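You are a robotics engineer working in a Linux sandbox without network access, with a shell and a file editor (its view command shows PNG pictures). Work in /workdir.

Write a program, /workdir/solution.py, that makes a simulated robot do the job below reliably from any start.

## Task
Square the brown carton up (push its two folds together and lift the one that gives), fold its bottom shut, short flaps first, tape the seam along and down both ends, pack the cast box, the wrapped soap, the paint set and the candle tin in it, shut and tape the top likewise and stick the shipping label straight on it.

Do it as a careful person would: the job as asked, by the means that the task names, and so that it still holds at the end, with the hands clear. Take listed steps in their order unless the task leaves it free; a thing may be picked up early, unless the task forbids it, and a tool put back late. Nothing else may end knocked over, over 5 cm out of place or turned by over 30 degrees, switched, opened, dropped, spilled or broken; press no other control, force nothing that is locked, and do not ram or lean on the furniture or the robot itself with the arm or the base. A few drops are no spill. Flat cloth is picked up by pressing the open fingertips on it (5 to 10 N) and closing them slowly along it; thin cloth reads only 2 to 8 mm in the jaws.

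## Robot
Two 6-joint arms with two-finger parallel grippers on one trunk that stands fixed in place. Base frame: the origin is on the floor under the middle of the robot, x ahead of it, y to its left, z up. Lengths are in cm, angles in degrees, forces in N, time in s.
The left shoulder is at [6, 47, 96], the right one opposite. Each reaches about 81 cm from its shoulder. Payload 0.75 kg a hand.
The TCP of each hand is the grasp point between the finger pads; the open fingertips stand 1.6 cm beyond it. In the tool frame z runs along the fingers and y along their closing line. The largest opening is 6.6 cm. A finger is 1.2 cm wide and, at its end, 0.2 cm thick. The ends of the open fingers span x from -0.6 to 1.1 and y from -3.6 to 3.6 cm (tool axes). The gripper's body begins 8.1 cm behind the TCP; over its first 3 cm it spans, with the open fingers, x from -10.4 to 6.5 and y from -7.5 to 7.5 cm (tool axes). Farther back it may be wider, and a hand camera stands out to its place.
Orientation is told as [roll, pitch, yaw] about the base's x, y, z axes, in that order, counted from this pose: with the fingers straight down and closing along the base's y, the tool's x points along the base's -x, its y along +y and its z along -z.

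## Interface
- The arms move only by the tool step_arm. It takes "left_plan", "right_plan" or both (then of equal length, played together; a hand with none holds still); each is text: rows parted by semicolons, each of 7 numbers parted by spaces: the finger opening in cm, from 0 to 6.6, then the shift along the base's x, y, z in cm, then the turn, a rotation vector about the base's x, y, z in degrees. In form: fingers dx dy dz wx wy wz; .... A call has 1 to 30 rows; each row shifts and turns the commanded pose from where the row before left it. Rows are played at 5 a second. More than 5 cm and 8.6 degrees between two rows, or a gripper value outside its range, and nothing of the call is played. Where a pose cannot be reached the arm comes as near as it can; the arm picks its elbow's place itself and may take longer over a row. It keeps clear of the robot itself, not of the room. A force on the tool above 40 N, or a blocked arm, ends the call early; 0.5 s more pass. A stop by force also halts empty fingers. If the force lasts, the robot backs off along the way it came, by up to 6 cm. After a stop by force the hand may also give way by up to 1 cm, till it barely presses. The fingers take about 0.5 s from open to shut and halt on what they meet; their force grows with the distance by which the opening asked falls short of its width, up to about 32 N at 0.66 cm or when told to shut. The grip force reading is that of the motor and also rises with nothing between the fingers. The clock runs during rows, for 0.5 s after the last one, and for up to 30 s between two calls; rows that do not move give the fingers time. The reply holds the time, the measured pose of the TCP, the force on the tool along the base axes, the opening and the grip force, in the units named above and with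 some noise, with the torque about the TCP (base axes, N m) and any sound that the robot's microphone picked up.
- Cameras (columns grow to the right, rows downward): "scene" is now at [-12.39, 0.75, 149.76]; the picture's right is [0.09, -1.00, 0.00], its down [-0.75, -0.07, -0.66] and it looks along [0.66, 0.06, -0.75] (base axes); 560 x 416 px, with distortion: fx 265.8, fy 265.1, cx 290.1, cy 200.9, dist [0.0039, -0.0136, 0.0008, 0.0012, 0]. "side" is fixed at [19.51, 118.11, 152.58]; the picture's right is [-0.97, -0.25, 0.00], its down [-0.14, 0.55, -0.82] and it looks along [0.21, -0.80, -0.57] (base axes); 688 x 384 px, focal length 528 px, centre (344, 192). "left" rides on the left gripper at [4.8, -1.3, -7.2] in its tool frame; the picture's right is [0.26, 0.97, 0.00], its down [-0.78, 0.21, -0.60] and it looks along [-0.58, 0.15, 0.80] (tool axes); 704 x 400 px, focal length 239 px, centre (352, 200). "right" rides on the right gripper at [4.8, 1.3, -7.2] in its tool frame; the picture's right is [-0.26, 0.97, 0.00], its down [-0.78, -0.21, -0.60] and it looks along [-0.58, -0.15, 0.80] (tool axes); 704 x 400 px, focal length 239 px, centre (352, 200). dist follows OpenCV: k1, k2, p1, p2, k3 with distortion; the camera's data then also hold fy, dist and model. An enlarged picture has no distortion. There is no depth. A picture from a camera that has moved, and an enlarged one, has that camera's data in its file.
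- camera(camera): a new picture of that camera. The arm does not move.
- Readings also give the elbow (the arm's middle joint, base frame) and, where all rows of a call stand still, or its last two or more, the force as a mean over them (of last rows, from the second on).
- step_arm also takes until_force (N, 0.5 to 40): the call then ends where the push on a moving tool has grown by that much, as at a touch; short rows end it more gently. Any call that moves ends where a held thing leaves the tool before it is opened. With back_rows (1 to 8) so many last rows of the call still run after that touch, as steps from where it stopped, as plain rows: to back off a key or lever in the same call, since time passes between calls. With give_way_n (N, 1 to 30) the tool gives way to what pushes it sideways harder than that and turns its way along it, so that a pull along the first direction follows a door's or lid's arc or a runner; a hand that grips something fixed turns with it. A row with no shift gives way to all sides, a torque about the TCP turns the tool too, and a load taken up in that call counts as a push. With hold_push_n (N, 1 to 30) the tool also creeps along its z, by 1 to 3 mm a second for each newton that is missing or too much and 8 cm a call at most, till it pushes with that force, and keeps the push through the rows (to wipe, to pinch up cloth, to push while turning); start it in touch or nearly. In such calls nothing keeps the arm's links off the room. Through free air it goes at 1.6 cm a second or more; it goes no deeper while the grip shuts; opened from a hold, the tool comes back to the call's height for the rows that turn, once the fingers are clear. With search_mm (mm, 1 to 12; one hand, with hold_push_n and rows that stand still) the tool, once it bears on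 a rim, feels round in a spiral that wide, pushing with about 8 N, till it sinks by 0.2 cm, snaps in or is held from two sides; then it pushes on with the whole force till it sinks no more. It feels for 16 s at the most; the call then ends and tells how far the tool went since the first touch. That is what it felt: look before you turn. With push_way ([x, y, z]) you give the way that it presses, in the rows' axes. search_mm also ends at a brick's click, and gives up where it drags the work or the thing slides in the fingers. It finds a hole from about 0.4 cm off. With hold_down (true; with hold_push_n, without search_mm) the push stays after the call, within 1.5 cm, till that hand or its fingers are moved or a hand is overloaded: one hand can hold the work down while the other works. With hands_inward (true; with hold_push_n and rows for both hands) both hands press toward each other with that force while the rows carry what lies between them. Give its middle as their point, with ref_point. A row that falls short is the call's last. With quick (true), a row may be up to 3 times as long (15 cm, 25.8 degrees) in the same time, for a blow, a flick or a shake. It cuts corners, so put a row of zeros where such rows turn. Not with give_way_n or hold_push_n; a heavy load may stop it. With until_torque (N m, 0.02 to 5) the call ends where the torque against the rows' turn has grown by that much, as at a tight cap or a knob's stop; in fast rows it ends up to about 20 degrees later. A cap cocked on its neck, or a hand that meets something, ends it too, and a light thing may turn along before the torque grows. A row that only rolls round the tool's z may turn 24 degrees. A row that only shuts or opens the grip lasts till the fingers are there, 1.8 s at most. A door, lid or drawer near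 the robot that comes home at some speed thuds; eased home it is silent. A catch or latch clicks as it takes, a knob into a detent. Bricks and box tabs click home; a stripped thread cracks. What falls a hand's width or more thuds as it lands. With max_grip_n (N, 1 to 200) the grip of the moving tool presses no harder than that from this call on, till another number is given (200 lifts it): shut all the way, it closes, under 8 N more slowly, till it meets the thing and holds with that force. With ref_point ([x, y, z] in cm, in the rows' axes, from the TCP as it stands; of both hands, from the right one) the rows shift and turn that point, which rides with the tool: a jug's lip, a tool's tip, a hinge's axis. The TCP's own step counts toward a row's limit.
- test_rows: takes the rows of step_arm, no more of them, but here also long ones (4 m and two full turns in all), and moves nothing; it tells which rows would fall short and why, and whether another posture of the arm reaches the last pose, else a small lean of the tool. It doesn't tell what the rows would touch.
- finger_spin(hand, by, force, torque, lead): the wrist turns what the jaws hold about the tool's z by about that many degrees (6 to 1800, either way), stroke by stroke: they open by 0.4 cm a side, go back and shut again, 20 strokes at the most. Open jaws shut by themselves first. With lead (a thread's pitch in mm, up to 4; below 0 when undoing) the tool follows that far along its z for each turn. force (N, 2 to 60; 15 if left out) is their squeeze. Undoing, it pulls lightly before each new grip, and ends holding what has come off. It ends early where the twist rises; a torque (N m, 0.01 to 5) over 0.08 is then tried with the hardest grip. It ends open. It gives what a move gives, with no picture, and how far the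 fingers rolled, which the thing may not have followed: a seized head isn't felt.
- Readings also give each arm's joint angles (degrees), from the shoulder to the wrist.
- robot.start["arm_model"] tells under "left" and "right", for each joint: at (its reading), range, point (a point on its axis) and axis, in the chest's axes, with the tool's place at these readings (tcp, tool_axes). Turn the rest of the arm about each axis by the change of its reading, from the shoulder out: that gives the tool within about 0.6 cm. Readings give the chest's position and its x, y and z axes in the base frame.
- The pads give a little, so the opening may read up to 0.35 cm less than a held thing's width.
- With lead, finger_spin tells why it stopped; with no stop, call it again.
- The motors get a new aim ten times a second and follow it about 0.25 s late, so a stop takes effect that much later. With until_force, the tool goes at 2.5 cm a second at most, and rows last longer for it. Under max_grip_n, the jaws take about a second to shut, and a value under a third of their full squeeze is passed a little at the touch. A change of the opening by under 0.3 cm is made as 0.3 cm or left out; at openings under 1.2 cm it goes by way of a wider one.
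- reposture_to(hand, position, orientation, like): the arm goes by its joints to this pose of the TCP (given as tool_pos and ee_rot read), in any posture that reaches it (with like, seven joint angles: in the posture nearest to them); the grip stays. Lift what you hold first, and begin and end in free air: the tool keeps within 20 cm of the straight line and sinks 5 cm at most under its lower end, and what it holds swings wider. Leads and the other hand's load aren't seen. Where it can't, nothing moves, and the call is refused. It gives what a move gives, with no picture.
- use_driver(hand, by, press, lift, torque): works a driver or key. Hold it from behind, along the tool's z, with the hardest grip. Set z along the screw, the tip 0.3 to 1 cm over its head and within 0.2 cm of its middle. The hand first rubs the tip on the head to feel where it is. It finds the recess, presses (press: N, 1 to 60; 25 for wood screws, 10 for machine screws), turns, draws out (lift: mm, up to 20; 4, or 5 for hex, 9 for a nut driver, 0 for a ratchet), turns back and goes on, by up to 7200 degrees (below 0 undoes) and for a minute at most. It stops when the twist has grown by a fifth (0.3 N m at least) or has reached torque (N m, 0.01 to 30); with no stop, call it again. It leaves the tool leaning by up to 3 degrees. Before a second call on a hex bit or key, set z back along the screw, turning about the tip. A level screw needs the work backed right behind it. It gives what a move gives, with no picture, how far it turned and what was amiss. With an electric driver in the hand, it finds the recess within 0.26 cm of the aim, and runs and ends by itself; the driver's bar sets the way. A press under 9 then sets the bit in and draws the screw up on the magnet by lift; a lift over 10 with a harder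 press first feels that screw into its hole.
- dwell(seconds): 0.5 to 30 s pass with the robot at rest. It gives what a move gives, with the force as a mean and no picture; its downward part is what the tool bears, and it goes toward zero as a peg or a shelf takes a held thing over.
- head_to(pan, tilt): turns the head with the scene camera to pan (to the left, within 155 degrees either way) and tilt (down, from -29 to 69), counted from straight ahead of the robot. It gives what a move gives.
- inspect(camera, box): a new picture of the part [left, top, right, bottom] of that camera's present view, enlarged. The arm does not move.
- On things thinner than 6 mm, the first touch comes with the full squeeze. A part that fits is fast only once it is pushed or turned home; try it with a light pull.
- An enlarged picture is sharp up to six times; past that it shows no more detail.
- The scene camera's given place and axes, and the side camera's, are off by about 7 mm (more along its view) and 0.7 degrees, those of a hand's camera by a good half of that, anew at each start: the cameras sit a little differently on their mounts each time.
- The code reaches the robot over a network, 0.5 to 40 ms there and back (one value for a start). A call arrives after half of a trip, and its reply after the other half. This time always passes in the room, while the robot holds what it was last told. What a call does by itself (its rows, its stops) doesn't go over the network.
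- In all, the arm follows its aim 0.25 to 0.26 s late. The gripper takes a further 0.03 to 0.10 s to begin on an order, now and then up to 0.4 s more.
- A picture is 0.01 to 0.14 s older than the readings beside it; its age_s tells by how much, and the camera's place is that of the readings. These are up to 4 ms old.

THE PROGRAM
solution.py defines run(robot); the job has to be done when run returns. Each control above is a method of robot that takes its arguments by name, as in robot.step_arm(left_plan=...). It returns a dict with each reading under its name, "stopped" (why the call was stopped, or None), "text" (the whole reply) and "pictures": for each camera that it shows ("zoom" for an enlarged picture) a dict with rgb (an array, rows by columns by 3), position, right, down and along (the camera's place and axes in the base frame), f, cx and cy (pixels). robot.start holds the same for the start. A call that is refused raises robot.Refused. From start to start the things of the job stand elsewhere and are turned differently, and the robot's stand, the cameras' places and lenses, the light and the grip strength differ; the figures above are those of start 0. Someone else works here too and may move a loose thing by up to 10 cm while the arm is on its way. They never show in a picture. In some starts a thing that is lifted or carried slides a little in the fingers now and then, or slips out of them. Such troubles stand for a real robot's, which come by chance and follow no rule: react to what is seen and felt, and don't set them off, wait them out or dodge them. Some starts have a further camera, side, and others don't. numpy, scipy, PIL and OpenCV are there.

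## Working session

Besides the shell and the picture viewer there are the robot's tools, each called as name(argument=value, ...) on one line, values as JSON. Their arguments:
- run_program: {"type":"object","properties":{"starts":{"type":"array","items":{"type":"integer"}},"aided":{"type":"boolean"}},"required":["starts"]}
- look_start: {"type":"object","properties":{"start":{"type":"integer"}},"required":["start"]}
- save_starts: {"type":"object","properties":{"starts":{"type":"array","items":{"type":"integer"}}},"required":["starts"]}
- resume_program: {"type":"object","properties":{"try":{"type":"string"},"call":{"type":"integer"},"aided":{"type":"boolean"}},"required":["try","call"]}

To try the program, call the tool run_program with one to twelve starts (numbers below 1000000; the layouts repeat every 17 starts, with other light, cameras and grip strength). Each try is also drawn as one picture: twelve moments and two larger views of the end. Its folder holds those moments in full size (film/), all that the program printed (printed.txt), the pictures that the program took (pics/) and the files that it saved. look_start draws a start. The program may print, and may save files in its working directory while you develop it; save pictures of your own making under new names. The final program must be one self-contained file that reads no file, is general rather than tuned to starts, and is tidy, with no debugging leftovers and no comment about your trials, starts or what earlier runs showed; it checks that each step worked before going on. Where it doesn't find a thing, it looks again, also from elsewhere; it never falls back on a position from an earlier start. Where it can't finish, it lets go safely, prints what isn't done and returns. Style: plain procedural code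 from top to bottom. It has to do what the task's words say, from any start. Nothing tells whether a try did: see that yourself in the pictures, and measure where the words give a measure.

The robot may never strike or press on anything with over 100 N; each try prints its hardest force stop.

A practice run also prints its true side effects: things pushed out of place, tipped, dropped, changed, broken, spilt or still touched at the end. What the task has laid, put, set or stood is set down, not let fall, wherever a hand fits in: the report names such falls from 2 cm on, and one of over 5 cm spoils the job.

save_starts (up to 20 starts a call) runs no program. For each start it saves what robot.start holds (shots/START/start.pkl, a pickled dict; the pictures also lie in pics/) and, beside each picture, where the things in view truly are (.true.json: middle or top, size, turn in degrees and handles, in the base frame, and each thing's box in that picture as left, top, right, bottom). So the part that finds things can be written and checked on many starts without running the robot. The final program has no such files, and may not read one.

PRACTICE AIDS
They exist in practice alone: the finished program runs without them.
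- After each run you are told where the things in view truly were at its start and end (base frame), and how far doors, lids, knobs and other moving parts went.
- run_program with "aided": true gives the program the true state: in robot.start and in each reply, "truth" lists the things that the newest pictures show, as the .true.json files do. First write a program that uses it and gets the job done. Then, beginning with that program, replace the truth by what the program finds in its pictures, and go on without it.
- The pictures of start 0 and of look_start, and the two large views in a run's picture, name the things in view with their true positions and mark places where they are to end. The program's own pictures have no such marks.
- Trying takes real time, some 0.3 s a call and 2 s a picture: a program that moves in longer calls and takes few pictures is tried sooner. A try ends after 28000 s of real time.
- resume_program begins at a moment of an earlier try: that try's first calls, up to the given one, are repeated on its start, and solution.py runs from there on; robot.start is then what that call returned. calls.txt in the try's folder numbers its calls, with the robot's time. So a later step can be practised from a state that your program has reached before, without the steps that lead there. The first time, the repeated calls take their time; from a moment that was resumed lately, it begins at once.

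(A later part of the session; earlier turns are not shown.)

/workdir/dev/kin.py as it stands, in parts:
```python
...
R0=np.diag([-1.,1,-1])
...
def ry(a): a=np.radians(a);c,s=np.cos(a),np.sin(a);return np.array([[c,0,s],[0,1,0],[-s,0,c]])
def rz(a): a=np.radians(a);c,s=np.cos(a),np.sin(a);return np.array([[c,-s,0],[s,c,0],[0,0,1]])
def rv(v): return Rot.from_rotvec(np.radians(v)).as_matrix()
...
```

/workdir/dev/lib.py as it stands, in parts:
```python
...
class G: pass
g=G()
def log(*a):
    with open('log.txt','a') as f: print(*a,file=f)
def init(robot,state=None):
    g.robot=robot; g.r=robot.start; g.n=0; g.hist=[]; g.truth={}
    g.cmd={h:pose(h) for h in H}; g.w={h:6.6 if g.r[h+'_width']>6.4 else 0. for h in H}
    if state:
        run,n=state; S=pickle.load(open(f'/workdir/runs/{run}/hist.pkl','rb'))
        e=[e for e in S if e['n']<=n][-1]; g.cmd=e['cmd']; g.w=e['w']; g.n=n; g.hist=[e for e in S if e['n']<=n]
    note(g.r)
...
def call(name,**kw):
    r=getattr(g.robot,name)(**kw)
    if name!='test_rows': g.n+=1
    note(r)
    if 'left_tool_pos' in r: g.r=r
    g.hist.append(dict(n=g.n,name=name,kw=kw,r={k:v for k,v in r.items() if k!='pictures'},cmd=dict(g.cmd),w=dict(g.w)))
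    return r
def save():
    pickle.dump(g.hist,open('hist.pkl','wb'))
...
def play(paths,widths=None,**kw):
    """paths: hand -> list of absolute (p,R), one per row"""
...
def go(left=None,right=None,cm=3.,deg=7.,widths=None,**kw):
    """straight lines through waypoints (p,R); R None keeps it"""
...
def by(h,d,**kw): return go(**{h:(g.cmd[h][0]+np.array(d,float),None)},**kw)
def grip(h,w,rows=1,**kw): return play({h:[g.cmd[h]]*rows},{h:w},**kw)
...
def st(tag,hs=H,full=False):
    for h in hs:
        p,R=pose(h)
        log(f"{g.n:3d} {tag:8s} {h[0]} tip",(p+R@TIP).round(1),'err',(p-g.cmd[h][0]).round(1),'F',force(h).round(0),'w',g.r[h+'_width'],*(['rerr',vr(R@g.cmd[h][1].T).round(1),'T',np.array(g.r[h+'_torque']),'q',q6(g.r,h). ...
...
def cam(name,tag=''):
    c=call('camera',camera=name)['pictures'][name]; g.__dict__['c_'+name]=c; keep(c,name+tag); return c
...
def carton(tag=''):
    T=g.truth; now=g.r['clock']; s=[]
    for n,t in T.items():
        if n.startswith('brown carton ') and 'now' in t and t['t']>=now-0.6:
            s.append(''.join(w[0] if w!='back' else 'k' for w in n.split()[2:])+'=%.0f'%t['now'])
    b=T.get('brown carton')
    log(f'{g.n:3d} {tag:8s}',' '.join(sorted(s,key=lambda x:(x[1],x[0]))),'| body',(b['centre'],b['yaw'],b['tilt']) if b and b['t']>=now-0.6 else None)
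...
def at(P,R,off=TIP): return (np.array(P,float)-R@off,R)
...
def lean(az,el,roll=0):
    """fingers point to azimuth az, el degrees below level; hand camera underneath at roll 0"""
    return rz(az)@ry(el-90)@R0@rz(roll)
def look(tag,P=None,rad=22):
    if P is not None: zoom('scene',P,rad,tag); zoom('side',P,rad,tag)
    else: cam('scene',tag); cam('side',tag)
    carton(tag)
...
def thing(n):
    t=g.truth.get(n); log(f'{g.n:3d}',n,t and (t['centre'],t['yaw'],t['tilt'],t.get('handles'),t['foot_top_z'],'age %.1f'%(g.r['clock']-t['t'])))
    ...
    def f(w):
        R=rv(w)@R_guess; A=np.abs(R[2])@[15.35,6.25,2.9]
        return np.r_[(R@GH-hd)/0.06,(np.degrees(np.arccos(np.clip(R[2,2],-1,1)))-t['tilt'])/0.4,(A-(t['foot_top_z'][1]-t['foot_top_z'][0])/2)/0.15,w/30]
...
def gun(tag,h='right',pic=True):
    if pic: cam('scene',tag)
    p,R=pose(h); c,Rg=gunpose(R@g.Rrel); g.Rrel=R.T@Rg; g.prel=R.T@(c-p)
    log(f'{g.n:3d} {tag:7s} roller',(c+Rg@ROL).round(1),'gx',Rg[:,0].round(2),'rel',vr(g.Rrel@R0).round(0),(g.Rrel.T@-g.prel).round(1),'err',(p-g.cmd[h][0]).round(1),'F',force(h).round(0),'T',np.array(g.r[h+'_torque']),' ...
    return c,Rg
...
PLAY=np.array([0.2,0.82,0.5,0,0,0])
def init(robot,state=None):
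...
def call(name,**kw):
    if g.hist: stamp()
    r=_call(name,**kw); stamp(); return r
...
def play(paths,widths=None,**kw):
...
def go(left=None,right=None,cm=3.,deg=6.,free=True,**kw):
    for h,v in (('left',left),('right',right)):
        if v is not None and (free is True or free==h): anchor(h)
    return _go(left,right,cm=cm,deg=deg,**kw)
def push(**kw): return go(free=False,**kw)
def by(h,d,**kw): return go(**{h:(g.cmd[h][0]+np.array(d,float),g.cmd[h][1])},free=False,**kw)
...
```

View /workdir/v/a.png

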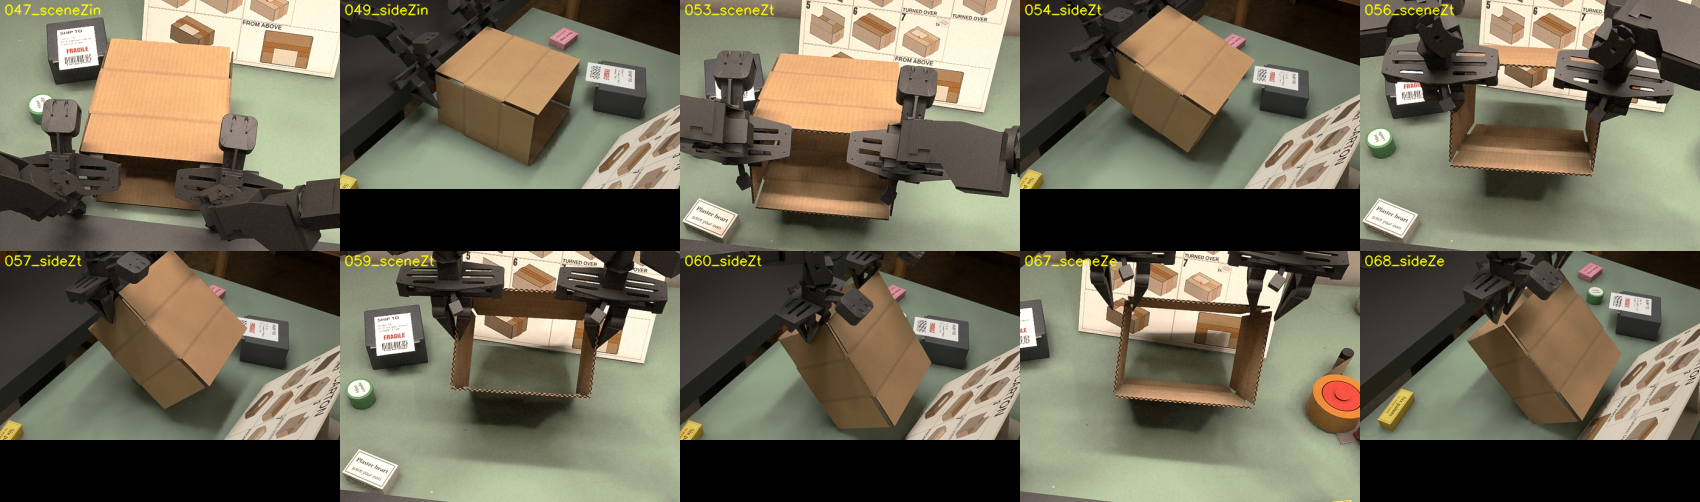

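```bash
cd /workdir; cat >> dev/lib.py <<'E'
def cframe():
    """upright or upside-down carton from truth: centre of the walls, azimuth of the left wall's outward normal"""
    T=g.truth; t=T['brown carton inside']; b=T['brown carton']; f=np.array(b['centre'],float); d=np.array(t['top'][:2])-f[:2]
    yaw=b['yaw']; n=np.array([np.cos(np.radians(yaw+90)),np.sin(np.radians(yaw+90))]); n*=np.sign(n@d)
    c=np.r_[f[:2]+7.65*n,f[2]]; log('   frame',c,yaw,b['tilt']); return c,yaw
E
cat > solution.py <<'E'
import sys; sys.path.insert(0,'/workdir/dev')
from lib import *
def run(robot):
    init(robot,('013_start11',42))
    try: main()
    finally: save()
def hands(P,a,el,d=11.1):
    R=lean(a,el); return dict(left=at(P+rz(a)@[0,d,0],R),right=at(P+rz(a)@[0,-d,0],R))
def main():
    C=np.array([37.6,9.2,81.85]); a=1; e0=36
    P=C+rz(a)@[-9.2,0,1.8]; back=-lean(a,e0)[:,2]
    go(left=([30,32,102],None),right=([30,-12,102],None),widths=dict(left=3.5,right=3.5))
    go(**hands(P+back*5+[0,0,10],a,e0)); go(**hands(P+back*5,a,e0))
    go(**hands(P,a,e0),cm=1); st('b')
    play({h:[g.cmd[h]]*2 for h in H},dict(left=0,right=0),max_grip_n=12)
    P1=np.array([35,0,97.5])
    W=[hands(P+(P1-P)*t+[0,0,7*np.sin(np.pi*t**0.8)],a,e0+88*t) for t in np.linspace(0.05,1,20)]
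    push(**{h:[w[h] for w in W] for h in H},cm=1.5,deg=4); st('t',full=True); cam('scene'); carton()
    push(**hands(P1-[0,0,2.2],a,e0+88),cm=0.5); st('dn'); carton()
    play({h:[g.cmd[h]]*2 for h in H},dict(left=3,right=3),max_grip_n=200)
    go(**hands(P1+[0,0,4],a,100),cm=1); look('e',P1-[0,0,9])
    c,yaw=cframe()
    Rc=rz(yaw+90); G=c+Rc@[-7.65,0,0]; G[2]=95.5
    go(left=([30,35,108],lean(0,70)),right=[(g.cmd['right'][0]+[0,0,3],None),at(G+[0,0,8],lean(yaw+90-90,90))]); st('pre',full=True)
    go(right=at(G,lean(yaw,90)),cm=1); grip('right',0,2); st('g',['right']); cam('scene'); carton()
    c1=np.array([39,-8,0.]); W=[]
    for t in np.linspace(0.05,1,20):
        A=yaw+90+t*(75-yaw-90); p=c+(c1-c)*t+rz(A)@[-7.65,0,0]; p[2]=95.6; W.append(at(p,lean(A-90,90)))
    push(right=W,cm=1,deg=4); st('yaw',['right'],1); carton()
    grip('right',3,2); by('right',[0,0,6]); look('y',[39,-8,88]); cframe()
E
```

```text
(no output)
```

resume_program(try="013_start11", call=42, aided=true)

```text
start 11: the program ran to its end; ended at 105 s after 23 calls; force stops 0; side effects: none; picture: runs/020_start11/film.png
truly, at the start (base frame, cm): brown carton middle [36.7, 6.3, 74.2], turned -86.0 degrees; cast box middle [25.5, 25.1, 75.5], turned -113.0 degrees; brown carton inside top [32.5, 6.0, 81.8], turned -86.0 degrees; wrapped soap middle [35.7, 46.4, 75.3], turned -97.0 degrees; paint set middle [23.5, -31.2, 75.6], turned -77.0 degrees; candle tin middle [42.9, 34.3, 75.8], turned 36.0 degrees; shipping label middle [55.2, 29.6, 81.5], turned -72.0 degrees; brown carton back bottom flap middle [29.2, -9.3, 75.1], turned to 0.0 degrees (shut 90.0, open 0.0); brown carton front bottom flap middle [28.1, 5.6, 74.2], turned to 0.0 degrees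 (shut 90.0, open 0.0); brown carton left bottom flap middle [28.2, 9.2, 74.8], turned to 0.0 degrees (shut 90.0, open 0.0); brown carton back wall middle [37.8, -8.6, 75.1], turned to 178.0 degrees (shut 90.0, open 0.0); brown carton left wall middle [36.4, 9.8, 74.8], turned to 2.0 degrees (shut 90.0, open 0.0); brown carton right bottom flap middle [29.9, -12.8, 74.4], turned to -0.0 degrees (shut 90.0, open 0.0); brown carton right wall middle [38.1, -12.2, 74.4], turned to 2.0 degrees (shut 90.0, open 0.0); label feeder middle [57.6, 30.4, 77.7], turned -72.0 degrees; brown carton left top flap middle [44.6, 10.5, 74.8], turned to 0.0 degrees (shut 90.0, open 0.0)
truly, at the end (base frame, cm): brown carton middle [35.7, -15.4, 86.4], turned -20.0 degrees; cast box middle [25.5, 27.2, 75.5], turned -107.0 degrees; brown carton inside top [38.3, -8.2, 90.6], turned -20.0 degrees; wrapped soap middle [35.7, 46.4, 75.3], turned -97.0 degrees; paint set middle [23.5, -31.2, 75.6], turned -77.0 degrees; candle tin middle [42.9, 34.3, 75.8], turned 36.0 degrees; shipping label middle [55.2, 29.6, 81.5], turned -72.0 degrees; brown carton front bottom flap middle [35.6, -15.5, 95.0], turned to -1.4 degrees (shut 90.0, open 0.0); brown carton right bottom flap middle [49.1, -12.1, 94.6], turned to 1.2 degrees (shut 90.0, open 0.0); brown carton left bottom flap middle [28.2, -4.5, 94.6], turned to 1.0 degrees (shut 90.0, open 0.0); brown carton back bottom flap middle [41.6, -1.1, 95.0], turned to -0.7 degrees (shut 90.0, open 0.0); brown carton right wall middle [49.2, -12.1, 86.4], turned to 87.2 degrees (shut 90.0, open 0.0); brown carton left wall middle [28.1, -4.4, 86.4], turned to 87.2 degrees (shut 90.0, open 0.0); brown carton back wall middle [41.6, -1.2, 86.4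], turned to 92.8 degrees (shut 90.0, open 0.0); brown carton front top flap middle [35.7, -15.3, 77.8], turned to 0.9 degrees (shut 90.0, open 0.0); brown carton right top flap middle [49.1, -12.1, 78.2], turned to 0.0 degrees (shut 90.0, open 0.0)
truly, parts that move: brown carton back bottom flap turns from 90 (shut) to 0 (open) degrees: 0 at the start, -0.7 to 0 on the way, -0.7 at the end; brown carton front bottom flap turns from 90 (shut) to 0 (open) degrees: 0 at the start, -1.8 to 0.9 on the way, -1.4 at the end; brown carton left bottom flap turns from 90 (shut) to 0 (open) degrees: 0 at the start, -1.5 to 3.6 on the way, 1 at the end; brown carton back wall turns from 90 (shut) to 0 (open) degrees: 178 at the start, 89.7 to 178 on the way, 92.8 at the end; brown carton left wall turns from 90 (shut) to 0 (open) degrees: 2 at the start, 2 to 90.3 on the way, 87.2 at the end; brown carton right bottom flap turns from 90 (shut) to 0 (open) degrees: -0 at the start, -2.5 to 4.1 on the way, 1.2 at the end; brown carton right wall turns from 90 (shut) to 0 (open) degrees: 2 at the start, 2 to 90.3 on the way, 87.2 at the end; brown carton left top flap turns from 90 (shut) to 0 (open) degrees: 0 at the start, 0 to 0 on the way, -0 at the end
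```

```bash
cd /workdir; ./show 4 420 Z
```

```text
runs/020_start11
 46 b        l tip [28.2 20.1 83.7] err [ 0.  -0.1  0. ] F [-2.  3.  3.] w 3.5
 46 b        r tip [28.5 -2.  83.6] err [-0.1  0.  -0.1] F [-1. -6.  2.] w 3.5
 49 t        l tip [35.1 11.1 96.8] err [ 0.3 -0.  -0.7] F [-9.  9. -3.] w 0.35 rerr [1.5 0.2 1.3] T [ 0.08 -0.08 -0.07] q [ 41.  43.  46.  24. 116.  50.]
 49 t        r tip [ 35.5 -10.9  97.3] err [ 0.3  0.1 -0.2] F [-10. -11.  -4.] w 0.32 rerr [-1.2  0.1 -2. ] T [-0.07 -0.26  0.05] q [ 41.  45.  41.  24. 119.  49.]
 50          fbf=0 kbf=-0 lbf=3 rbf=4 ltf=-0 rtf=0 kw=92 lw=88 rw=88 | body ([26.7, 0.2, 87.5], -88.0, 87)
 51 dn       l tip [34.9 11.2 95.2] err [ 0.1  0.1 -0.1] F [ 5. -1. 16.] w 0.38
 51 dn       r tip [ 35.3 -10.9  95.8] err [0.1 0.1 0.5] F [11.  5. 12.] w 0.32
 51          fbf=0 kbf=-0 lbf=4 rbf=3 ltf=-0 rtf=0 kw=93 lw=87 rw=87 | body ([26.0, 0.4, 86.3], -89.0, 90)
 56 e        fbf=0 kbf=-1 lbf=1 rbf=1 ltf=-0 rtf=0 kw=93 lw=87 rw=87 | body ([26.2, 0.6, 86.4], -89.0, 90)
   frame [33.85  0.73 86.4 ] -89.0 90
 57 pre      l tip [ 30.2  35.  107.4] err [-0.1  0.   1. ] F [ 2. -3.  3.] w 2.97 rerr [-1.  -1.1  0. ] T [0.04 0.17 0.03] q [ 35. -29. 114. -11.  77.  36.]
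 57 pre      r tip [ 26.2   0.7 103.9] err [-0.   0.1  0.4] F [ -4. -11.  -5.] w 3.01 rerr [-2.9 -1.3  0.7] T [ 0.11 -0.03  0.03] q [ 68.  42.  27.  -2. 114. 155.]
 59 g        r tip [26.2  0.2 94.9] err [ 0.  -0.4 -0.6] F [ 4. 11.  1.] w 0.24
 60          fbf=1 kbf=-1 lbf=1 rbf=1 ftf=1 rtf=0 kw=92 lw=88 rw=88 | body ([25.9, 0.6, 86.4], -91.0, 90)
 61 yaw      r tip [ 36.9 -15.7  95.7] err [-0.1 -0.3  0.1] F [-6. -4. -2.] w 0.24 rerr [-0.5  2.  -1. ] T [ 0.01 -0.1   0.02] q [45. 19. 81.  1. 82. 60.]
 61          fbf=-2 kbf=-1 lbf=1 rbf=1 ftf=1 rtf=0 kw=93 lw=87 rw=87 | body ([36.2, -15.4, 87.2], -19.0, 91)
 65 y        fbf=-1 kbf=-1 lbf=1 rbf=1 ftf=1 rtf=0 kw=93 lw=87 rw=87 | body ([35.7, -15.4, 86.4], -20.0, 90)
   frame [38.32 -8.21 86.4 ] -20.0 90
65 105.3 s inspect
10:22
```

View /workdir/v/a.png

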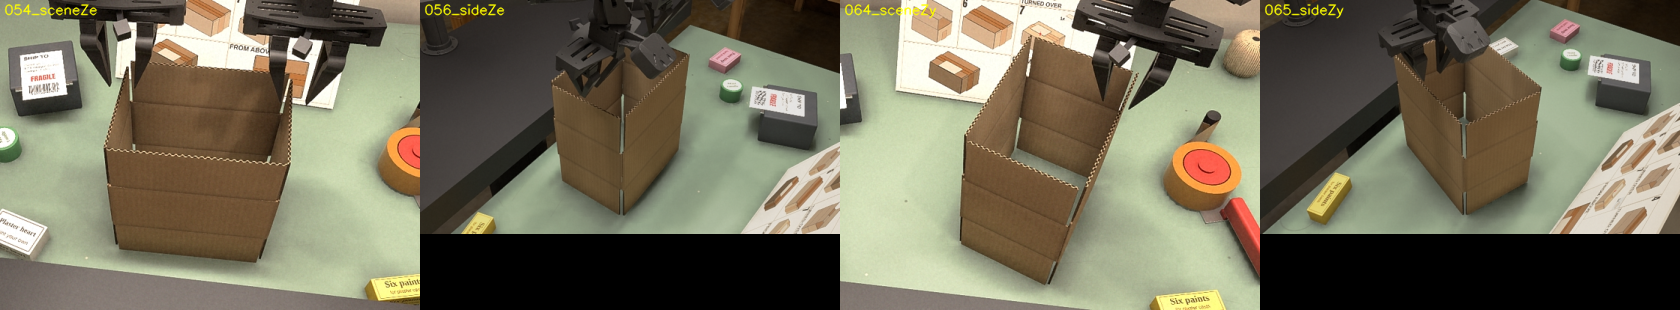

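```bash
cd /workdir
cat > solution.py <<'E'
import sys; sys.path.insert(0,'/workdir/dev')
from lib import *
def run(robot):
    init(robot,('020_start11',65))
    try: main()
    finally: save()
def main():
    c=np.array([38.4,-8.3,0]); A=160; Rc=rz(A); W=lambda u,v,z:c+Rc@[u,v,z]
    RL=rv(Rc[:,1]*12)@lean(A+90,76); RR=rv(Rc[:,1]*-4)@lean(A-90,76)
    def hands(t,r,dz=0):
        u=11.1-r*np.sin(np.radians(t)); z=90.9+r*np.cos(np.radians(t))+dz
        return dict(left=at(W(u,1.5,z),RL),right=at(W(-u,-1.5,z),RR))
    go(**hands(-30,6,6),widths=dict(left=0,right=0)); go(**hands(-30,6),cm=1); st('pre',full=True); cam('scene'); carton()
    t0=-30
    for T in (0,30,60,90,110,130,140):
        P=[hands(t,5.5 if t<60 else 5.5-(t-60)/80) for t in range(t0+10,T+1,10)]; t0=T
        push(**{h:[p[h] for p in P] for h in H},cm=0.7); st('t%d'%T); carton()
        if T in (60,130): look('f',W(0,0,92),16); cam('scene')
    go(**hands(90,4.5,11),cm=1); st('up'); look('e',W(0,0,92),16); cframe()
E
```

```text
(no output)
```

resume_program(try="020_start11", call=65, aided=true)

```text
start 11: the program ran to its end; ended at 126 s after 20 calls; force stops 0; side effects: none; picture: runs/021_start11/film.png
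truly, at the start (base frame, cm): brown carton middle [36.7, 6.3, 74.2], turned -86.0 degrees; cast box middle [25.5, 25.1, 75.5], turned -113.0 degrees; brown carton inside top [32.5, 6.0, 81.8], turned -86.0 degrees; wrapped soap middle [35.7, 46.4, 75.3], turned -97.0 degrees; paint set middle [23.5, -31.2, 75.6], turned -77.0 degrees; candle tin middle [42.9, 34.3, 75.8], turned 36.0 degrees; shipping label middle [55.2, 29.6, 81.5], turned -72.0 degrees; brown carton back bottom flap middle [29.2, -9.3, 75.1], turned to 0.0 degrees (shut 90.0, open 0.0); brown carton front bottom flap middle [28.1, 5.6, 74.2], turned to 0.0 degrees (shut 90.0, open 0.0); brown carton left bottom flap middle [28.2, 9.2, 74.8], turned to 0.0 degrees (shut 90.0, open 0.0); brown carton back wall middle [37.8, -8.6, 75.1], turned to 178.0 degrees (shut 90.0, open 0.0); brown carton left wall middle [36.4, 9.8, 74.8], turned to 2.0 degrees (shut 90.0, open 0.0); brown carton right bottom flap middle [29.9, -12.8, 74.4], turned to -0.0 degrees (shut 90.0, open 0.0); brown carton right wall middle [38.1, -12.2, 74.4], turned to 2.0 degrees (shut 90.0, open 0.0); label feeder middle [57.6, 30.4, 77.7], turned -72.0 degrees; brown carton left top flap middle [44.6, 10.5, 74.8], turned to 0.0 degrees (shut 90.0, open 0.0)
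truly, at the end (base frame, cm): brown carton middle [35.0, -15.2, 86.4], turned -20.0 degrees; cast box middle [25.5, 27.2, 75.5], turned -107.0 degrees; brown carton inside top [37.6, -7.9, 90.6], turned -20.0 degrees; wrapped soap middle [35.7, 46.4, 75.3], turned -97.0 degrees; paint set middle [23.5, -31.2, 75.6], turned -77.0 degrees; candle tin middle [42.9, 34.3, 75.8], turned 36.0 degrees; shipping label middle [55.2, 29.6, 81.5], turned -72.0 degrees; brown carton right bottom flap middle [44.7, -10.5, 92.0], turned to 72.7 degrees (shut 90.0, open 0.0); brown carton left bottom flap middle [30.5, -5.4, 92.0], turned to 71.5 degrees (shut 90.0, open 0.0); brown carton front bottom flap middle [35.0, -15.2, 95.0], turned to -1.4 degrees (shut 90.0, open 0.0); brown carton back bottom flap middle [40.2, -0.6, 95.0], turned to -0.6 degrees (shut 90.0, open 0.0); brown carton right wall middle [48.2, -11.7, 86.4], turned to 89.9 degrees (shut 90.0, open 0.0); brown carton left wall middle [27.1, -4.1, 86.4], turned to 89.9 degrees (shut 90.0, open 0.0); brown carton back wall middle [40.2, -0.7, 86.4], turned to 90.1 degrees (shut 90.0, open 0.0); brown carton right top flap middle [48.2, -11.7, 78.2], turned to 0.0 degrees (shut 90.0, open 0.0); brown carton left top flap middle [27.1, -4.1, 78.2], turned to -0.0 degrees (shut 90.0, open 0.0)
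truly, parts that move: brown carton back bottom flap turns from 90 (shut) to 0 (open) degrees: 0 at the start, -0.7 to 0 on the way, -0.6 at the end; brown carton front bottom flap turns from 90 (shut) to 0 (open) degrees: 0 at the start, -1.8 to 0.9 on the way, -1.4 at the end; brown carton left bottom flap turns from 90 (shut) to 0 (open) degrees: 0 at the start, -1.5 to 137.1 on the way, 71.5 at the end; brown carton back wall turns from 90 (shut) to 0 (open) degrees: 178 at the start, 88 to 178 on the way, 90.1 at the end; brown carton left wall turns from 90 (shut) to 0 (open) degrees: 2 at the start, 2 to 92 on the way, 89.9 at the end; brown carton right bottom flap turns from 90 (shut) to 0 (open) degrees: -0 at the start, -2.5 to 140.2 on the way, 72.7 at the end; brown carton right wall turns from 90 (shut) to 0 (open) degrees: 2 at the start, 2 to 92 on the way, 89.9 at the end; brown carton left top flap turns from 90 (shut) to 0 (open) degrees: 0 at the start, 0 to 0 on the way, -0 at the end
```

```bash
cd /workdir; ./show 3 480 Z
```

```text
runs/021_start11
   ?? no ik right [ 52.22 -11.89 103.71]
   ! 66  ['right hand out of reach, approached as far as the arm can: row 18 (row 18: the arm is stretched; short by 0.5 cm and 2.0 degrees)']
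 67 pre      l tip [24.6 -4.6 96. ] err [-0.   0.3 -0.1] F [ 0. -2.  3.] w 0.0 rerr [0.6 0.7 0.1] T [0.2  0.   0.01] q [ 70.  26.  70.   0.  66. -41.]
 67 pre      r tip [ 51.8 -12.   95.2] err [-0.3 -0.3 -0.9] F [12.  8.  3.] w 0.0 rerr [-0.6  1.5  0.2] T [-0.08  0.1  -0.03] q [ 33.  44.  41.  12.  88. -36.]
 68          fbf=-1 kbf=-1 lbf=1 rbf=1 ltf=-0 rtf=0 kw=93 lw=87 rw=87 | body ([35.7, -15.4, 86.4], -20.0, 90)
 69 t0       l tip [27.1 -5.8 96.2] err [-0.3  0.1 -0.2] F [-6. 10. -4.] w 0.0
 69 t0       r tip [ 49.1 -11.   95.3] err [-0.2 -0.3 -1.1] F [14.  8.  2.] w 0.0
 69          fbf=-1 kbf=-1 lbf=7 rbf=7 ltf=-0 rtf=0 kw=93 lw=87 rw=87 | body ([34.8, -15.2, 86.4], -20.0, 90)
 70 t30      l tip [29.1 -7.1 95.5] err [-0.9 -0.2 -0.1] F [-9. 10.  0.] w 0.0
 70 t30      r tip [ 47.2 -10.6  95.1] err [ 0.4 -0.8 -0.6] F [15.  6.  2.] w 0.0
 70          fbf=-1 kbf=-1 lbf=33 rbf=21 ltf=-0 rtf=0 kw=89 lw=91 rw=91 | body ([35.1, -15.6, 86.4], -19.0, 90)
 71 t60      l tip [31.1 -7.6 93.7] err [-0.8 -0.   0. ] F [-7.  8.  1.] w 0.0
 71 t60      r tip [45.1 -9.8 93.6] err [ 0.2 -0.8 -0.1] F [12.  5.  5.] w 0.0
 71          fbf=-1 kbf=-1 lbf=62 rbf=54 ltf=-0 rtf=0 kw=88 lw=92 rw=92 | body ([35.1, -15.5, 86.4], -19.0, 90)
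 74 f        fbf=-1 kbf=-1 lbf=62 rbf=54 ltf=-0 rtf=0 kw=88 lw=92 rw=92 | body ([35.1, -15.5, 86.4], -19.0, 90)
 76 t90      l tip [31.9 -7.6 91.3] err [-0.4  0.1  0.4] F [ 1. -4.  7.] w 0.0
 76 t90      r tip [44.3 -9.4 91.2] err [-0.2 -0.5  0.3] F [4. 1. 6.] w 0.0
 76          fbf=-1 kbf=-1 lbf=88 rbf=86 ltf=-0 rtf=0 kw=88 lw=92 rw=92 | body ([35.1, -15.4, 86.4], -19.0, 90)
 77 t110     l tip [31.6 -7.2 89.1] err [-0.1  0.2 -0.1] F [  6. -10.   3.] w 0.0
 77 t110     r tip [44.5 -9.3 89.7] err [-0.6 -0.2  0.4] F [1. 2. 6.] w 0.0
 77          fbf=-1 kbf=-1 lbf=110 rbf=107 ltf=-0 rtf=0 kw=88 lw=92 rw=92 | body ([35.1, -15.2, 86.4], -19.0, 90)
 78 t130     l tip [30.9 -6.7 87.6] err [ 0.1  0.4 -0.4] F [  7. -11.   2.] w 0.0
 78 t130     r tip [45.1 -9.4 88.2] err [-0.9  0.1  0.3] F [-9. -4.  3.] w 0.0
 78          fbf=-1 kbf=-1 lbf=128 rbf=129 ltf=-0 rtf=0 kw=88 lw=92 rw=92 | body ([35.2, -15.1, 86.4], -20.0, 90)
 80 f        fbf=-1 kbf=-1 lbf=129 rbf=129 ltf=-0 rtf=0 kw=88 lw=92 rw=92 | body ([35.2, -15.1, 86.4], -20.0, 90)
 82 t140     l tip [30.4 -6.4 87. ] err [ 0.2  0.5 -0.5] F [  7. -11.   1.] w 0.0
 82 t140     r tip [45.7 -9.6 87.6] err [-0.9  0.1  0.1] F [-10.  -5.   2.] w 0.0
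 82          fbf=-1 kbf=-1 lbf=137 rbf=140 ltf=-0 rtf=0 kw=88 lw=92 rw=92 | body ([35.2, -15.1, 86.4], -20.0, 90)
 83 up       l tip [ 31.5  -8.1 102.1] err [-0.2 -0.6  0.2] F [-6. 11. -4.] w 0.0
 83 up       r tip [ 45.8  -9.2 101.6] err [ 0.7 -0.1 -0.3] F [-9. -7. -5.] w 0.0
 85 e        fbf=-1 kbf=-1 lbf=72 rbf=73 ltf=-0 rtf=0 kw=90 lw=90 rw=90 | body ([35.0, -15.2, 86.4], -20.0, 90)
   frame [37.62 -8.01 86.4 ] -20.0 90
85 126.4 s inspect
10:26
```

View /workdir/v/a.png

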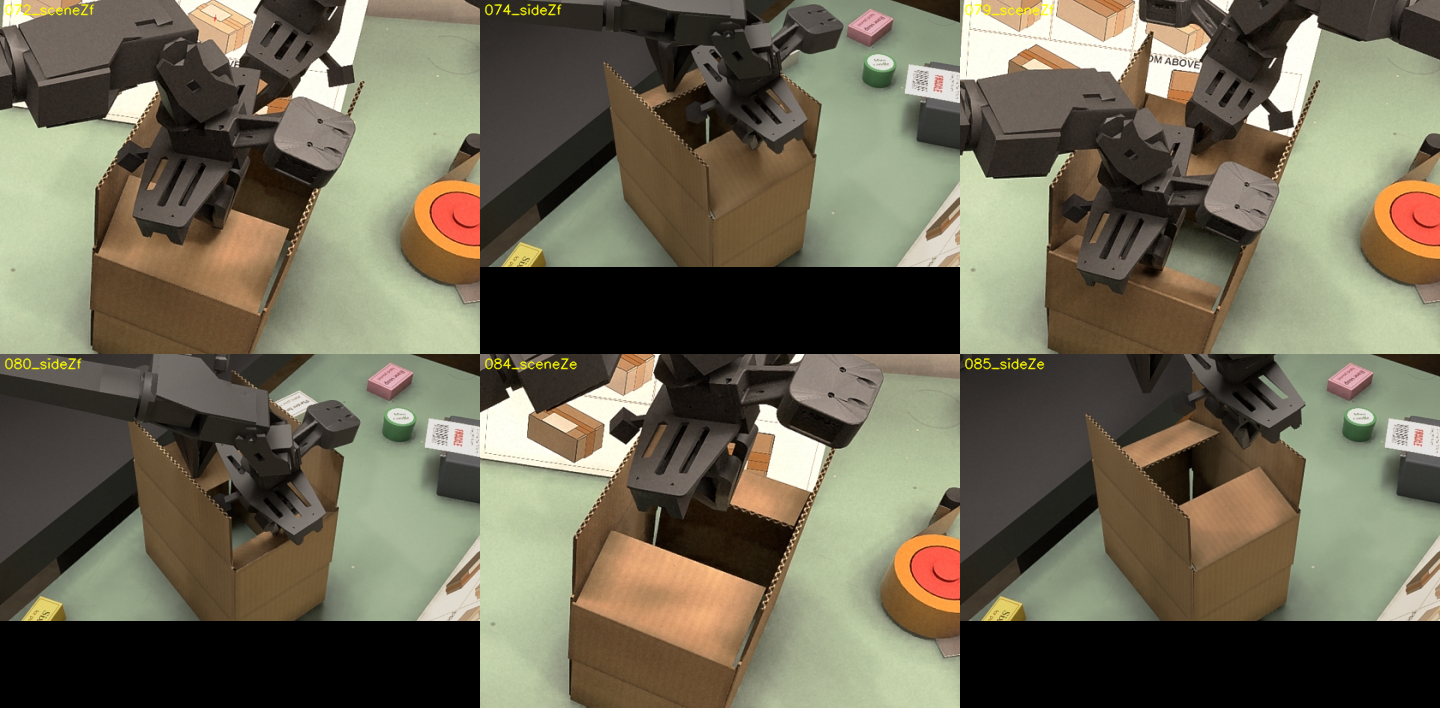

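```bash
cd /workdir; cat > solution.py <<'E'
import sys; sys.path.insert(0,'/workdir/dev')
from lib import *
def run(robot):
    init(robot,('021_start11',85))
    try: main()
    finally: save()
def main():
    c=np.array([38.2,-8.1,0]); A=160; Rc=rz(A); W=lambda u,v,z:c+Rc@[u,-v,z]   # v to the left
    RL=lean(A+90,30); RR=lean(A-90,45); U=6; Z=91.5
    def hands(t,r,dz=0):
        v=7.85-r*np.sin(np.radians(t)); z=Z+0.4+r*np.cos(np.radians(t))+dz
        return dict(left=at(W(U,v,z),RL),right=at(W(U,-v,z),RR))
    go(left=[at(W(7,6,104),lean(A+90,60)),at(W(U,13,104),RL)],right=[at(W(-5,-6,104),lean(A-90,60)),at(W(U,-13,104),RR)],widths=dict(left=0,right=6.6))
    go(**hands(-30,5.5),cm=1.5); st('pre',full=True); cam('scene'); carton()
    t0=-30
    for T in (0,20,40,60,80,90):
        P=[hands(t,5.0 if t<50 else 5.0-(t-50)/50) for t in range(t0+10,T+1,10)]; t0=T
        push(**{h:[p[h] for p in P] for h in H},cm=0.7); st('t%d'%T); carton()
        if T in (40,90): look('f',W(0,0,92),16); cam('scene')
    by('right',[0,0,-0.6]); st('pr'); carton()
    push(left=at(W(U,0.5,Z+1.0),RL),cm=0.7); push(left=at(W(U,-2,Z+1.0),RL),cm=0.7); st('sl'); carton()
    by('left',[0,0,-1.4],cm=0.5); st('pr'); carton()
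    go(right=at(W(U,-10,Z+8),RR),cm=1); st('off'); look('e',W(0,0,92),16); cframe()
    go(right=([40,-40,95],R0)); cam('scene'); thing('red tape gun')
    t=g.truth['red tape gun']; O=np.array(t['centre']); O[2]=74; Rg=rz(t['yaw']); R=Rg@R0
    P=O+Rg@[-6.0,-1.72,0]+[0.7,0,0]
    go(right=(P+[0,0,12],R)); go(right=(P+[0,0,2.3],R),cm=1); st('dn',['right'])
    grip('right',0,2,max_grip_n=200); by('right',[0,0,22],cm=1.5); g.Rrel=R0@ry(28); gun('held'); carton()
E
```

```text
(no output)
```

resume_program(try="021_start11", call=85, aided=true)

```text
start 11: the program ran to its end; ended at 164 s after 30 calls; force stops 0; side effects: order carton back bottom is still touched; order gun is still touched; picture: runs/022_start11/film.png
truly, at the start (base frame, cm): brown carton middle [36.7, 6.3, 74.2], turned -86.0 degrees; cast box middle [25.5, 25.1, 75.5], turned -113.0 degrees; brown carton inside top [32.5, 6.0, 81.8], turned -86.0 degrees; wrapped soap middle [35.7, 46.4, 75.3], turned -97.0 degrees; paint set middle [23.5, -31.2, 75.6], turned -77.0 degrees; candle tin middle [42.9, 34.3, 75.8], turned 36.0 degrees; shipping label middle [55.2, 29.6, 81.5], turned -72.0 degrees; brown carton back bottom flap middle [29.2, -9.3, 75.1], turned to 0.0 degrees (shut 90.0, open 0.0); brown carton front bottom flap middle [28.1, 5.6, 74.2], turned to 0.0 degrees (shut 90.0, open 0.0); brown carton left bottom flap middle [28.2, 9.2, 74.8], turned to 0.0 degrees (shut 90.0, open 0.0); brown carton back wall middle [37.8, -8.6, 75.1], turned to 178.0 degrees (shut 90.0, open 0.0); brown carton left wall middle [36.4, 9.8, 74.8], turned to 2.0 degrees (shut 90.0, open 0.0); brown carton right bottom flap middle [29.9, -12.8, 74.4], turned to -0.0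 degrees (shut 90.0, open 0.0); brown carton right wall middle [38.1, -12.2, 74.4], turned to 2.0 degrees (shut 90.0, open 0.0); label feeder middle [57.6, 30.4, 77.7], turned -72.0 degrees; brown carton left top flap middle [44.6, 10.5, 74.8], turned to 0.0 degrees (shut 90.0, open 0.0)
truly, at the end (base frame, cm): brown carton middle [35.0, -12.4, 86.4], turned -30.0 degrees; cast box middle [25.5, 27.2, 75.5], turned -107.0 degrees; brown carton inside top [38.9, -5.8, 90.6], turned -30.0 degrees; wrapped soap middle [35.7, 46.4, 75.3], turned -97.0 degrees; paint set middle [23.5, -31.2, 75.6], turned -77.0 degrees; candle tin middle [42.9, 34.3, 75.8], turned 36.0 degrees; shipping label middle [55.2, 29.6, 81.5], turned -72.0 degrees; brown carton back bottom flap middle [43.2, 0.5, 95.0], turned to 1.5 degrees (shut 90.0, open 0.0); brown carton back wall middle [43.2, 0.6, 86.4], turned to 92.1 degrees (shut 90.0, open 0.0); red tape gun middle [44.3, -37.8, 94.2], turned 15.0 degrees; brown carton left bottom flap middle [32.5, -2.2, 92.0], turned to 71.4 degrees (shut 90.0, open 0.0); brown carton right bottom flap middle [45.7, -9.6, 92.0], turned to 72.6 degrees (shut 90.0, open 0.0); brown carton back top flap middle [43.2, 0.5, 77.8], turned to 1.2 degrees (shut 90.0, open 0.0); brown carton left wall middle [29.4, -0.2, 86.4], turned to 87.9 degrees (shut 90.0, open 0.0); brown carton right wall middle [48.7, -11.6, 86.4], turned to 87.9 degrees (shut 90.0, open 0.0); brown carton front bottom flap middle [35.0, -12.3, 95.0], turned to 1.5 degrees (shut 90.0, open 0.0)
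truly, parts that move: brown carton back bottom flap turns from 90 (shut) to 0 (open) degrees: 0 at the start, -0.7 to 9.2 on the way, 1.5 at the end; brown carton front bottom flap turns from 90 (shut) to 0 (open) degrees: 0 at the start, -1.4 to 9 on the way, 1.5 at the end; brown carton left bottom flap turns from 90 (shut) to 0 (open) degrees: 0 at the start, 0 to 137.1 on the way, 71.4 at the end; brown carton back wall turns from 90 (shut) to 0 (open) degrees: 178 at the start, 88 to 178 on the way, 92.1 at the end; brown carton left wall turns from 90 (shut) to 0 (open) degrees: 2 at the start, 2 to 92 on the way, 87.9 at the end; brown carton right bottom flap turns from 90 (shut) to 0 (open) degrees: -0 at the start, -0 to 140.2 on the way, 72.6 at the end; brown carton right wall turns from 90 (shut) to 0 (open) degrees: 2 at the start, 2 to 92 on the way, 87.9 at the end; brown carton left top flap turns from 90 (shut) to 0 (open) degrees: 0 at the start, 0 to 0 on the way, -0 at the end
```

```bash
cd /workdir; ./show 3 480 Z
```

```text
runs/022_start11
 87 pre      l tip [35.8  4.1 97.1] err [-0.4  0.2  0.4] F [ 1. -0.  3.] w 0.0 rerr [-0.  -0.  -0.7] T [ 0.06  0.04 -0.15] q [  35.   23.   92.   67.   66. -107.]
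 87 pre      r tip [ 28.9 -16.1  96.5] err [-0.  -0.1 -0.2] F [1. 0. 4.] w 6.54 rerr [ 0.3 -0.1 -0.1] T [-0.02  0.1   0.06] q [ 43. -15. 134.  46.  26. -63.]
 88          fbf=-1 kbf=-1 lbf=72 rbf=73 ftf=-0 ktf=2 kw=90 lw=90 rw=90 | body ([35.0, -15.2, 86.4], -20.0, 90)
 89 t0       l tip [35.   1.5 97.2] err [-0.2  0.2  0.3] F [-4.  6. -0.] w 0.0
 89 t0       r tip [ 29.8 -13.5  96.6] err [-0.  -0.  -0.3] F [-3. -4. -0.] w 6.54
 89          fbf=0 kbf=0 lbf=72 rbf=73 ftf=-0 ktf=2 kw=90 lw=90 rw=90 | body ([34.9, -14.9, 86.4], -21.0, 90)
 90 t20      l tip [35.3  0.5 96.9] err [0.6 0.8 0.3] F [-1. 13.  2.] w 0.0
 90 t20      r tip [ 30.4 -12.3  96.1] err [-0.  -0.5 -0.5] F [ -8. -16.   1.] w 6.54
 90          fbf=9 kbf=9 lbf=72 rbf=73 ftf=-0 ktf=3 kw=90 lw=90 rw=90 | body ([34.7, -14.7, 86.4], -23.0, 90)
 91 t40      l tip [37.5  0.9 96.1] err [3.2 2.6 0.4] F [ 6. 28.  4.] w 0.0
 91 t40      r tip [ 31.  -11.5  94.8] err [ 0.  -1.1 -0.9] F [-16. -30.   5.] w 6.54
 91          fbf=9 kbf=9 lbf=72 rbf=73 ftf=-4 ktf=7 kw=90 lw=90 rw=90 | body ([35.0, -13.7, 86.4], -24.0, 90)
 94 f        fbf=9 kbf=9 lbf=72 rbf=73 ftf=-4 ktf=7 kw=90 lw=90 rw=90 | body ([35.0, -13.7, 86.4], -24.0, 90)
 96 t60      l tip [39.4  1.5 94.6] err [5.4 4.1 0.4] F [16. 26.  6.] w 0.0
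 96 t60      r tip [ 31.4 -10.6  93.3] err [ 0.1 -1.1 -0.9] F [-10. -26.   8.] w 6.54
 96          fbf=9 kbf=9 lbf=72 rbf=73 ftf=-4 ktf=8 kw=90 lw=90 rw=90 | body ([35.3, -12.6, 86.4], -25.0, 90)
   ! 97 stopped in row 4 (left hand): the arm was blocked (hand on something outside); t 
 97 t80      l tip [39.9  1.8 93.5] err [0. 0. 0.] F [ 1.  3. -1.] w 0.0
 97 t80      r tip [ 31.3 -10.8  92.2] err [0. 0. 0.] F [-3. -4. -3.] w 6.54
 97          fbf=3 kbf=6 lbf=72 rbf=73 ftf=-2 ktf=1 kw=90 lw=90 rw=90 | body ([35.2, -12.4, 86.4], -25.0, 90)
   ! 98 stopped in row 11 (left hand): the arm was blocked (hand on something outside);  
 98 t90      l tip [41.1  2.2 92.4] err [0. 0. 0.] F [ 4.  1. -1.] w 0.0
 98 t90      r tip [ 31.8 -10.1  92.1] err [0. 0. 0.] F [-2. -3. -0.] w 6.54
 98          fbf=4 kbf=5 lbf=72 rbf=73 ftf=-2 ktf=2 kw=90 lw=90 rw=90 | body ([35.5, -11.7, 86.4], -26.0, 90)
100 f        fbf=4 kbf=5 lbf=72 rbf=73 ftf=-2 ktf=2 kw=90 lw=90 rw=90 | body ([35.5, -11.7, 86.4], -26.0, 90)
102 pr       l tip [41.1  2.2 92.4] err [ 0.   0.1 -0. ] F [ 3.  0. -0.] w 0.0
102 pr       r tip [ 31.7 -10.2  91.4] err [-0.1 -0.1 -0.1] F [ 0. -2.  2.] w 6.54
102          fbf=2 kbf=3 lbf=72 rbf=73 ftf=-1 ktf=2 kw=90 lw=90 rw=90 | body ([35.5, -11.8, 86.4], -26.0, 90)
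   ! 103 stopped in row 14 (left hand): the arm was blocked (hand on something outside);  
   ! 104 stopped in row 14 (left hand): the arm was blocked (hand on something outside);  
104 sl       l tip [42.9  0.4 92.7] err [0. 0. 0.] F [ 3.  0. -0.] w 0.0
104 sl       r tip [ 31.9 -10.9  90.9] err [ 0.1 -0.8 -0.7] F [-1. -2.  5.] w 6.54
104          fbf=2 kbf=4 lbf=71 rbf=73 ftf=0 ktf=1 kw=91 lw=89 rw=89 | body ([35.1, -12.2, 86.4], -30.0, 90)
105 pr       l tip [42.7  0.7 91.3] err [-0.1  0.2  0. ] F [2. 1. 2.] w 0.0
105 pr       r tip [ 31.9 -10.9  90.8] err [ 0.1 -0.8 -0.7] F [-2. -2.  2.] w 6.54
105          fbf=2 kbf=3 lbf=71 rbf=73 ftf=0 ktf=1 kw=92 lw=88 rw=88 | body ([35.1, -12.2, 86.4], -30.0, 90)
106 off      l tip [42.6  0.6 91.2] err [-0.2  0.2 -0.1] F [2. 0. 2.] w 0.0
106 off      r tip [ 29.5 -15.  100.3] err [0.3 0.4 0.8] F [-0.  0. -4.] w 6.54
108 e        fbf=2 kbf=2 lbf=71 rbf=73 ktf=1 ltf=-0 kw=92 lw=88 rw=88 | body ([35.0, -12.3, 86.4], -30.0, 90)
   frame [38.83 -5.67 86.4 ] -30.0 90
110 red tape gun ([44.0, -37.9, 76.9], 16.0, 0, [[35.5, -42.1, 76.9]], [74.0, 79.8], 'age 0.0')
112 dn       r tip [ 39.  -41.1  74.7] err [-0.2  0.1 -0. ] F [1. 0. 2.] w 6.54
115 held    roller [ 56.7 -39.6  85.9] gx [ 0.77  0.21 -0.6 ] rel [ 1. 36.  1.] [-6.3 -1.8 -0.5] err [ 0.2  0.2 -0.8] F [ 0.  0. -9.] T [-0.15  0.17  0.  ] w 2.17
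115          fbf=2 kbf=2 lbf=71 rbf=73 ktf=1 kw=92 lw=88 rw=88 | body ([35.0, -12.4, 86.4], -30.0, 90)
115 163.8 s camera
10:29
```

View /workdir/v/a.png

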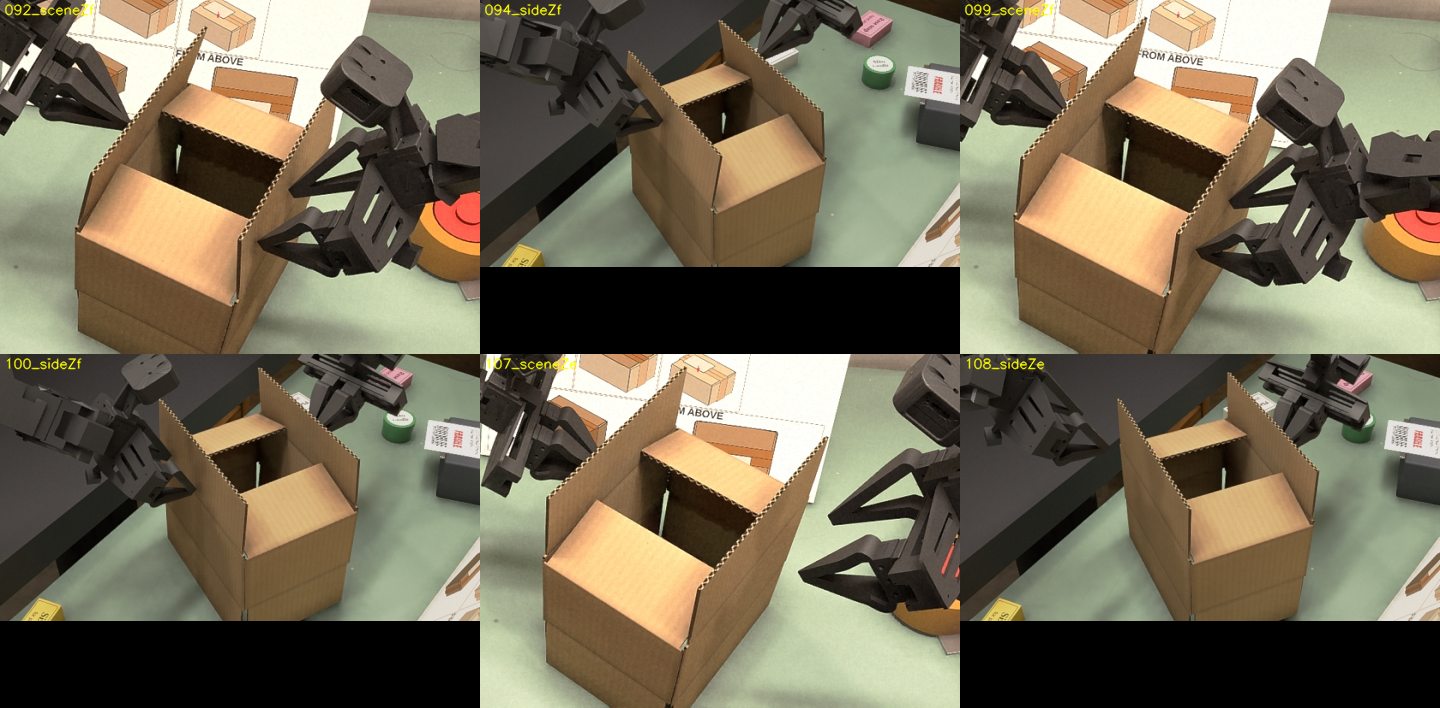

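```bash
cd /workdir; cat > solution.py <<'E'
import sys; sys.path.insert(0,'/workdir/dev')
from lib import *
def run(robot):
    init(robot,('021_start11',85))
    try: main()
    finally: save()
def main():
    c=np.array([38.2,-8.1,0]); A=160; Rc=rz(A); W=lambda u,v,z:c+Rc@[u,v,z]
    RL=lean(A+90,76); RR=lean(A-90,76)
    def hands(u,z): return dict(left=at(W(u,1.5,z),RL),right=at(W(-u,-1.5,z),RR))
    go(**hands(9.5,97),widths=dict(left=6.6,right=6.6)); cam('scene'); carton()
    go(**hands(9.0,90),cm=1); st('a'); carton()
    go(**hands(9.0,87.5),cm=1); st('b'); carton()
    for w,u in ((4.5,9.5),(3,10.2),(2,10.6),(1,10.7)):
        push(**hands(u,87.5),widths=dict(left=w,right=w),max_grip_n=20); call('dwell',seconds=0.5); st('w'); carton()
    look('f',W(0,0,92),16)
    def release():
        push(**hands(9,87.5),widths=dict(left=6.6,right=6.6),cm=0.5); go(**hands(9,96),cm=1.5); cam('scene'); carton('rel')
    release(); call('dwell',seconds=10); carton('10s')
    go(**hands(9.0,87.5),cm=1); push(**hands(10.7,87.5),widths=dict(left=1,right=1),cm=0.5); carton(); call('dwell',seconds=10); carton(); release()
    look('e',W(0,0,92),16); cframe()
E
```

```text
(no output)
```

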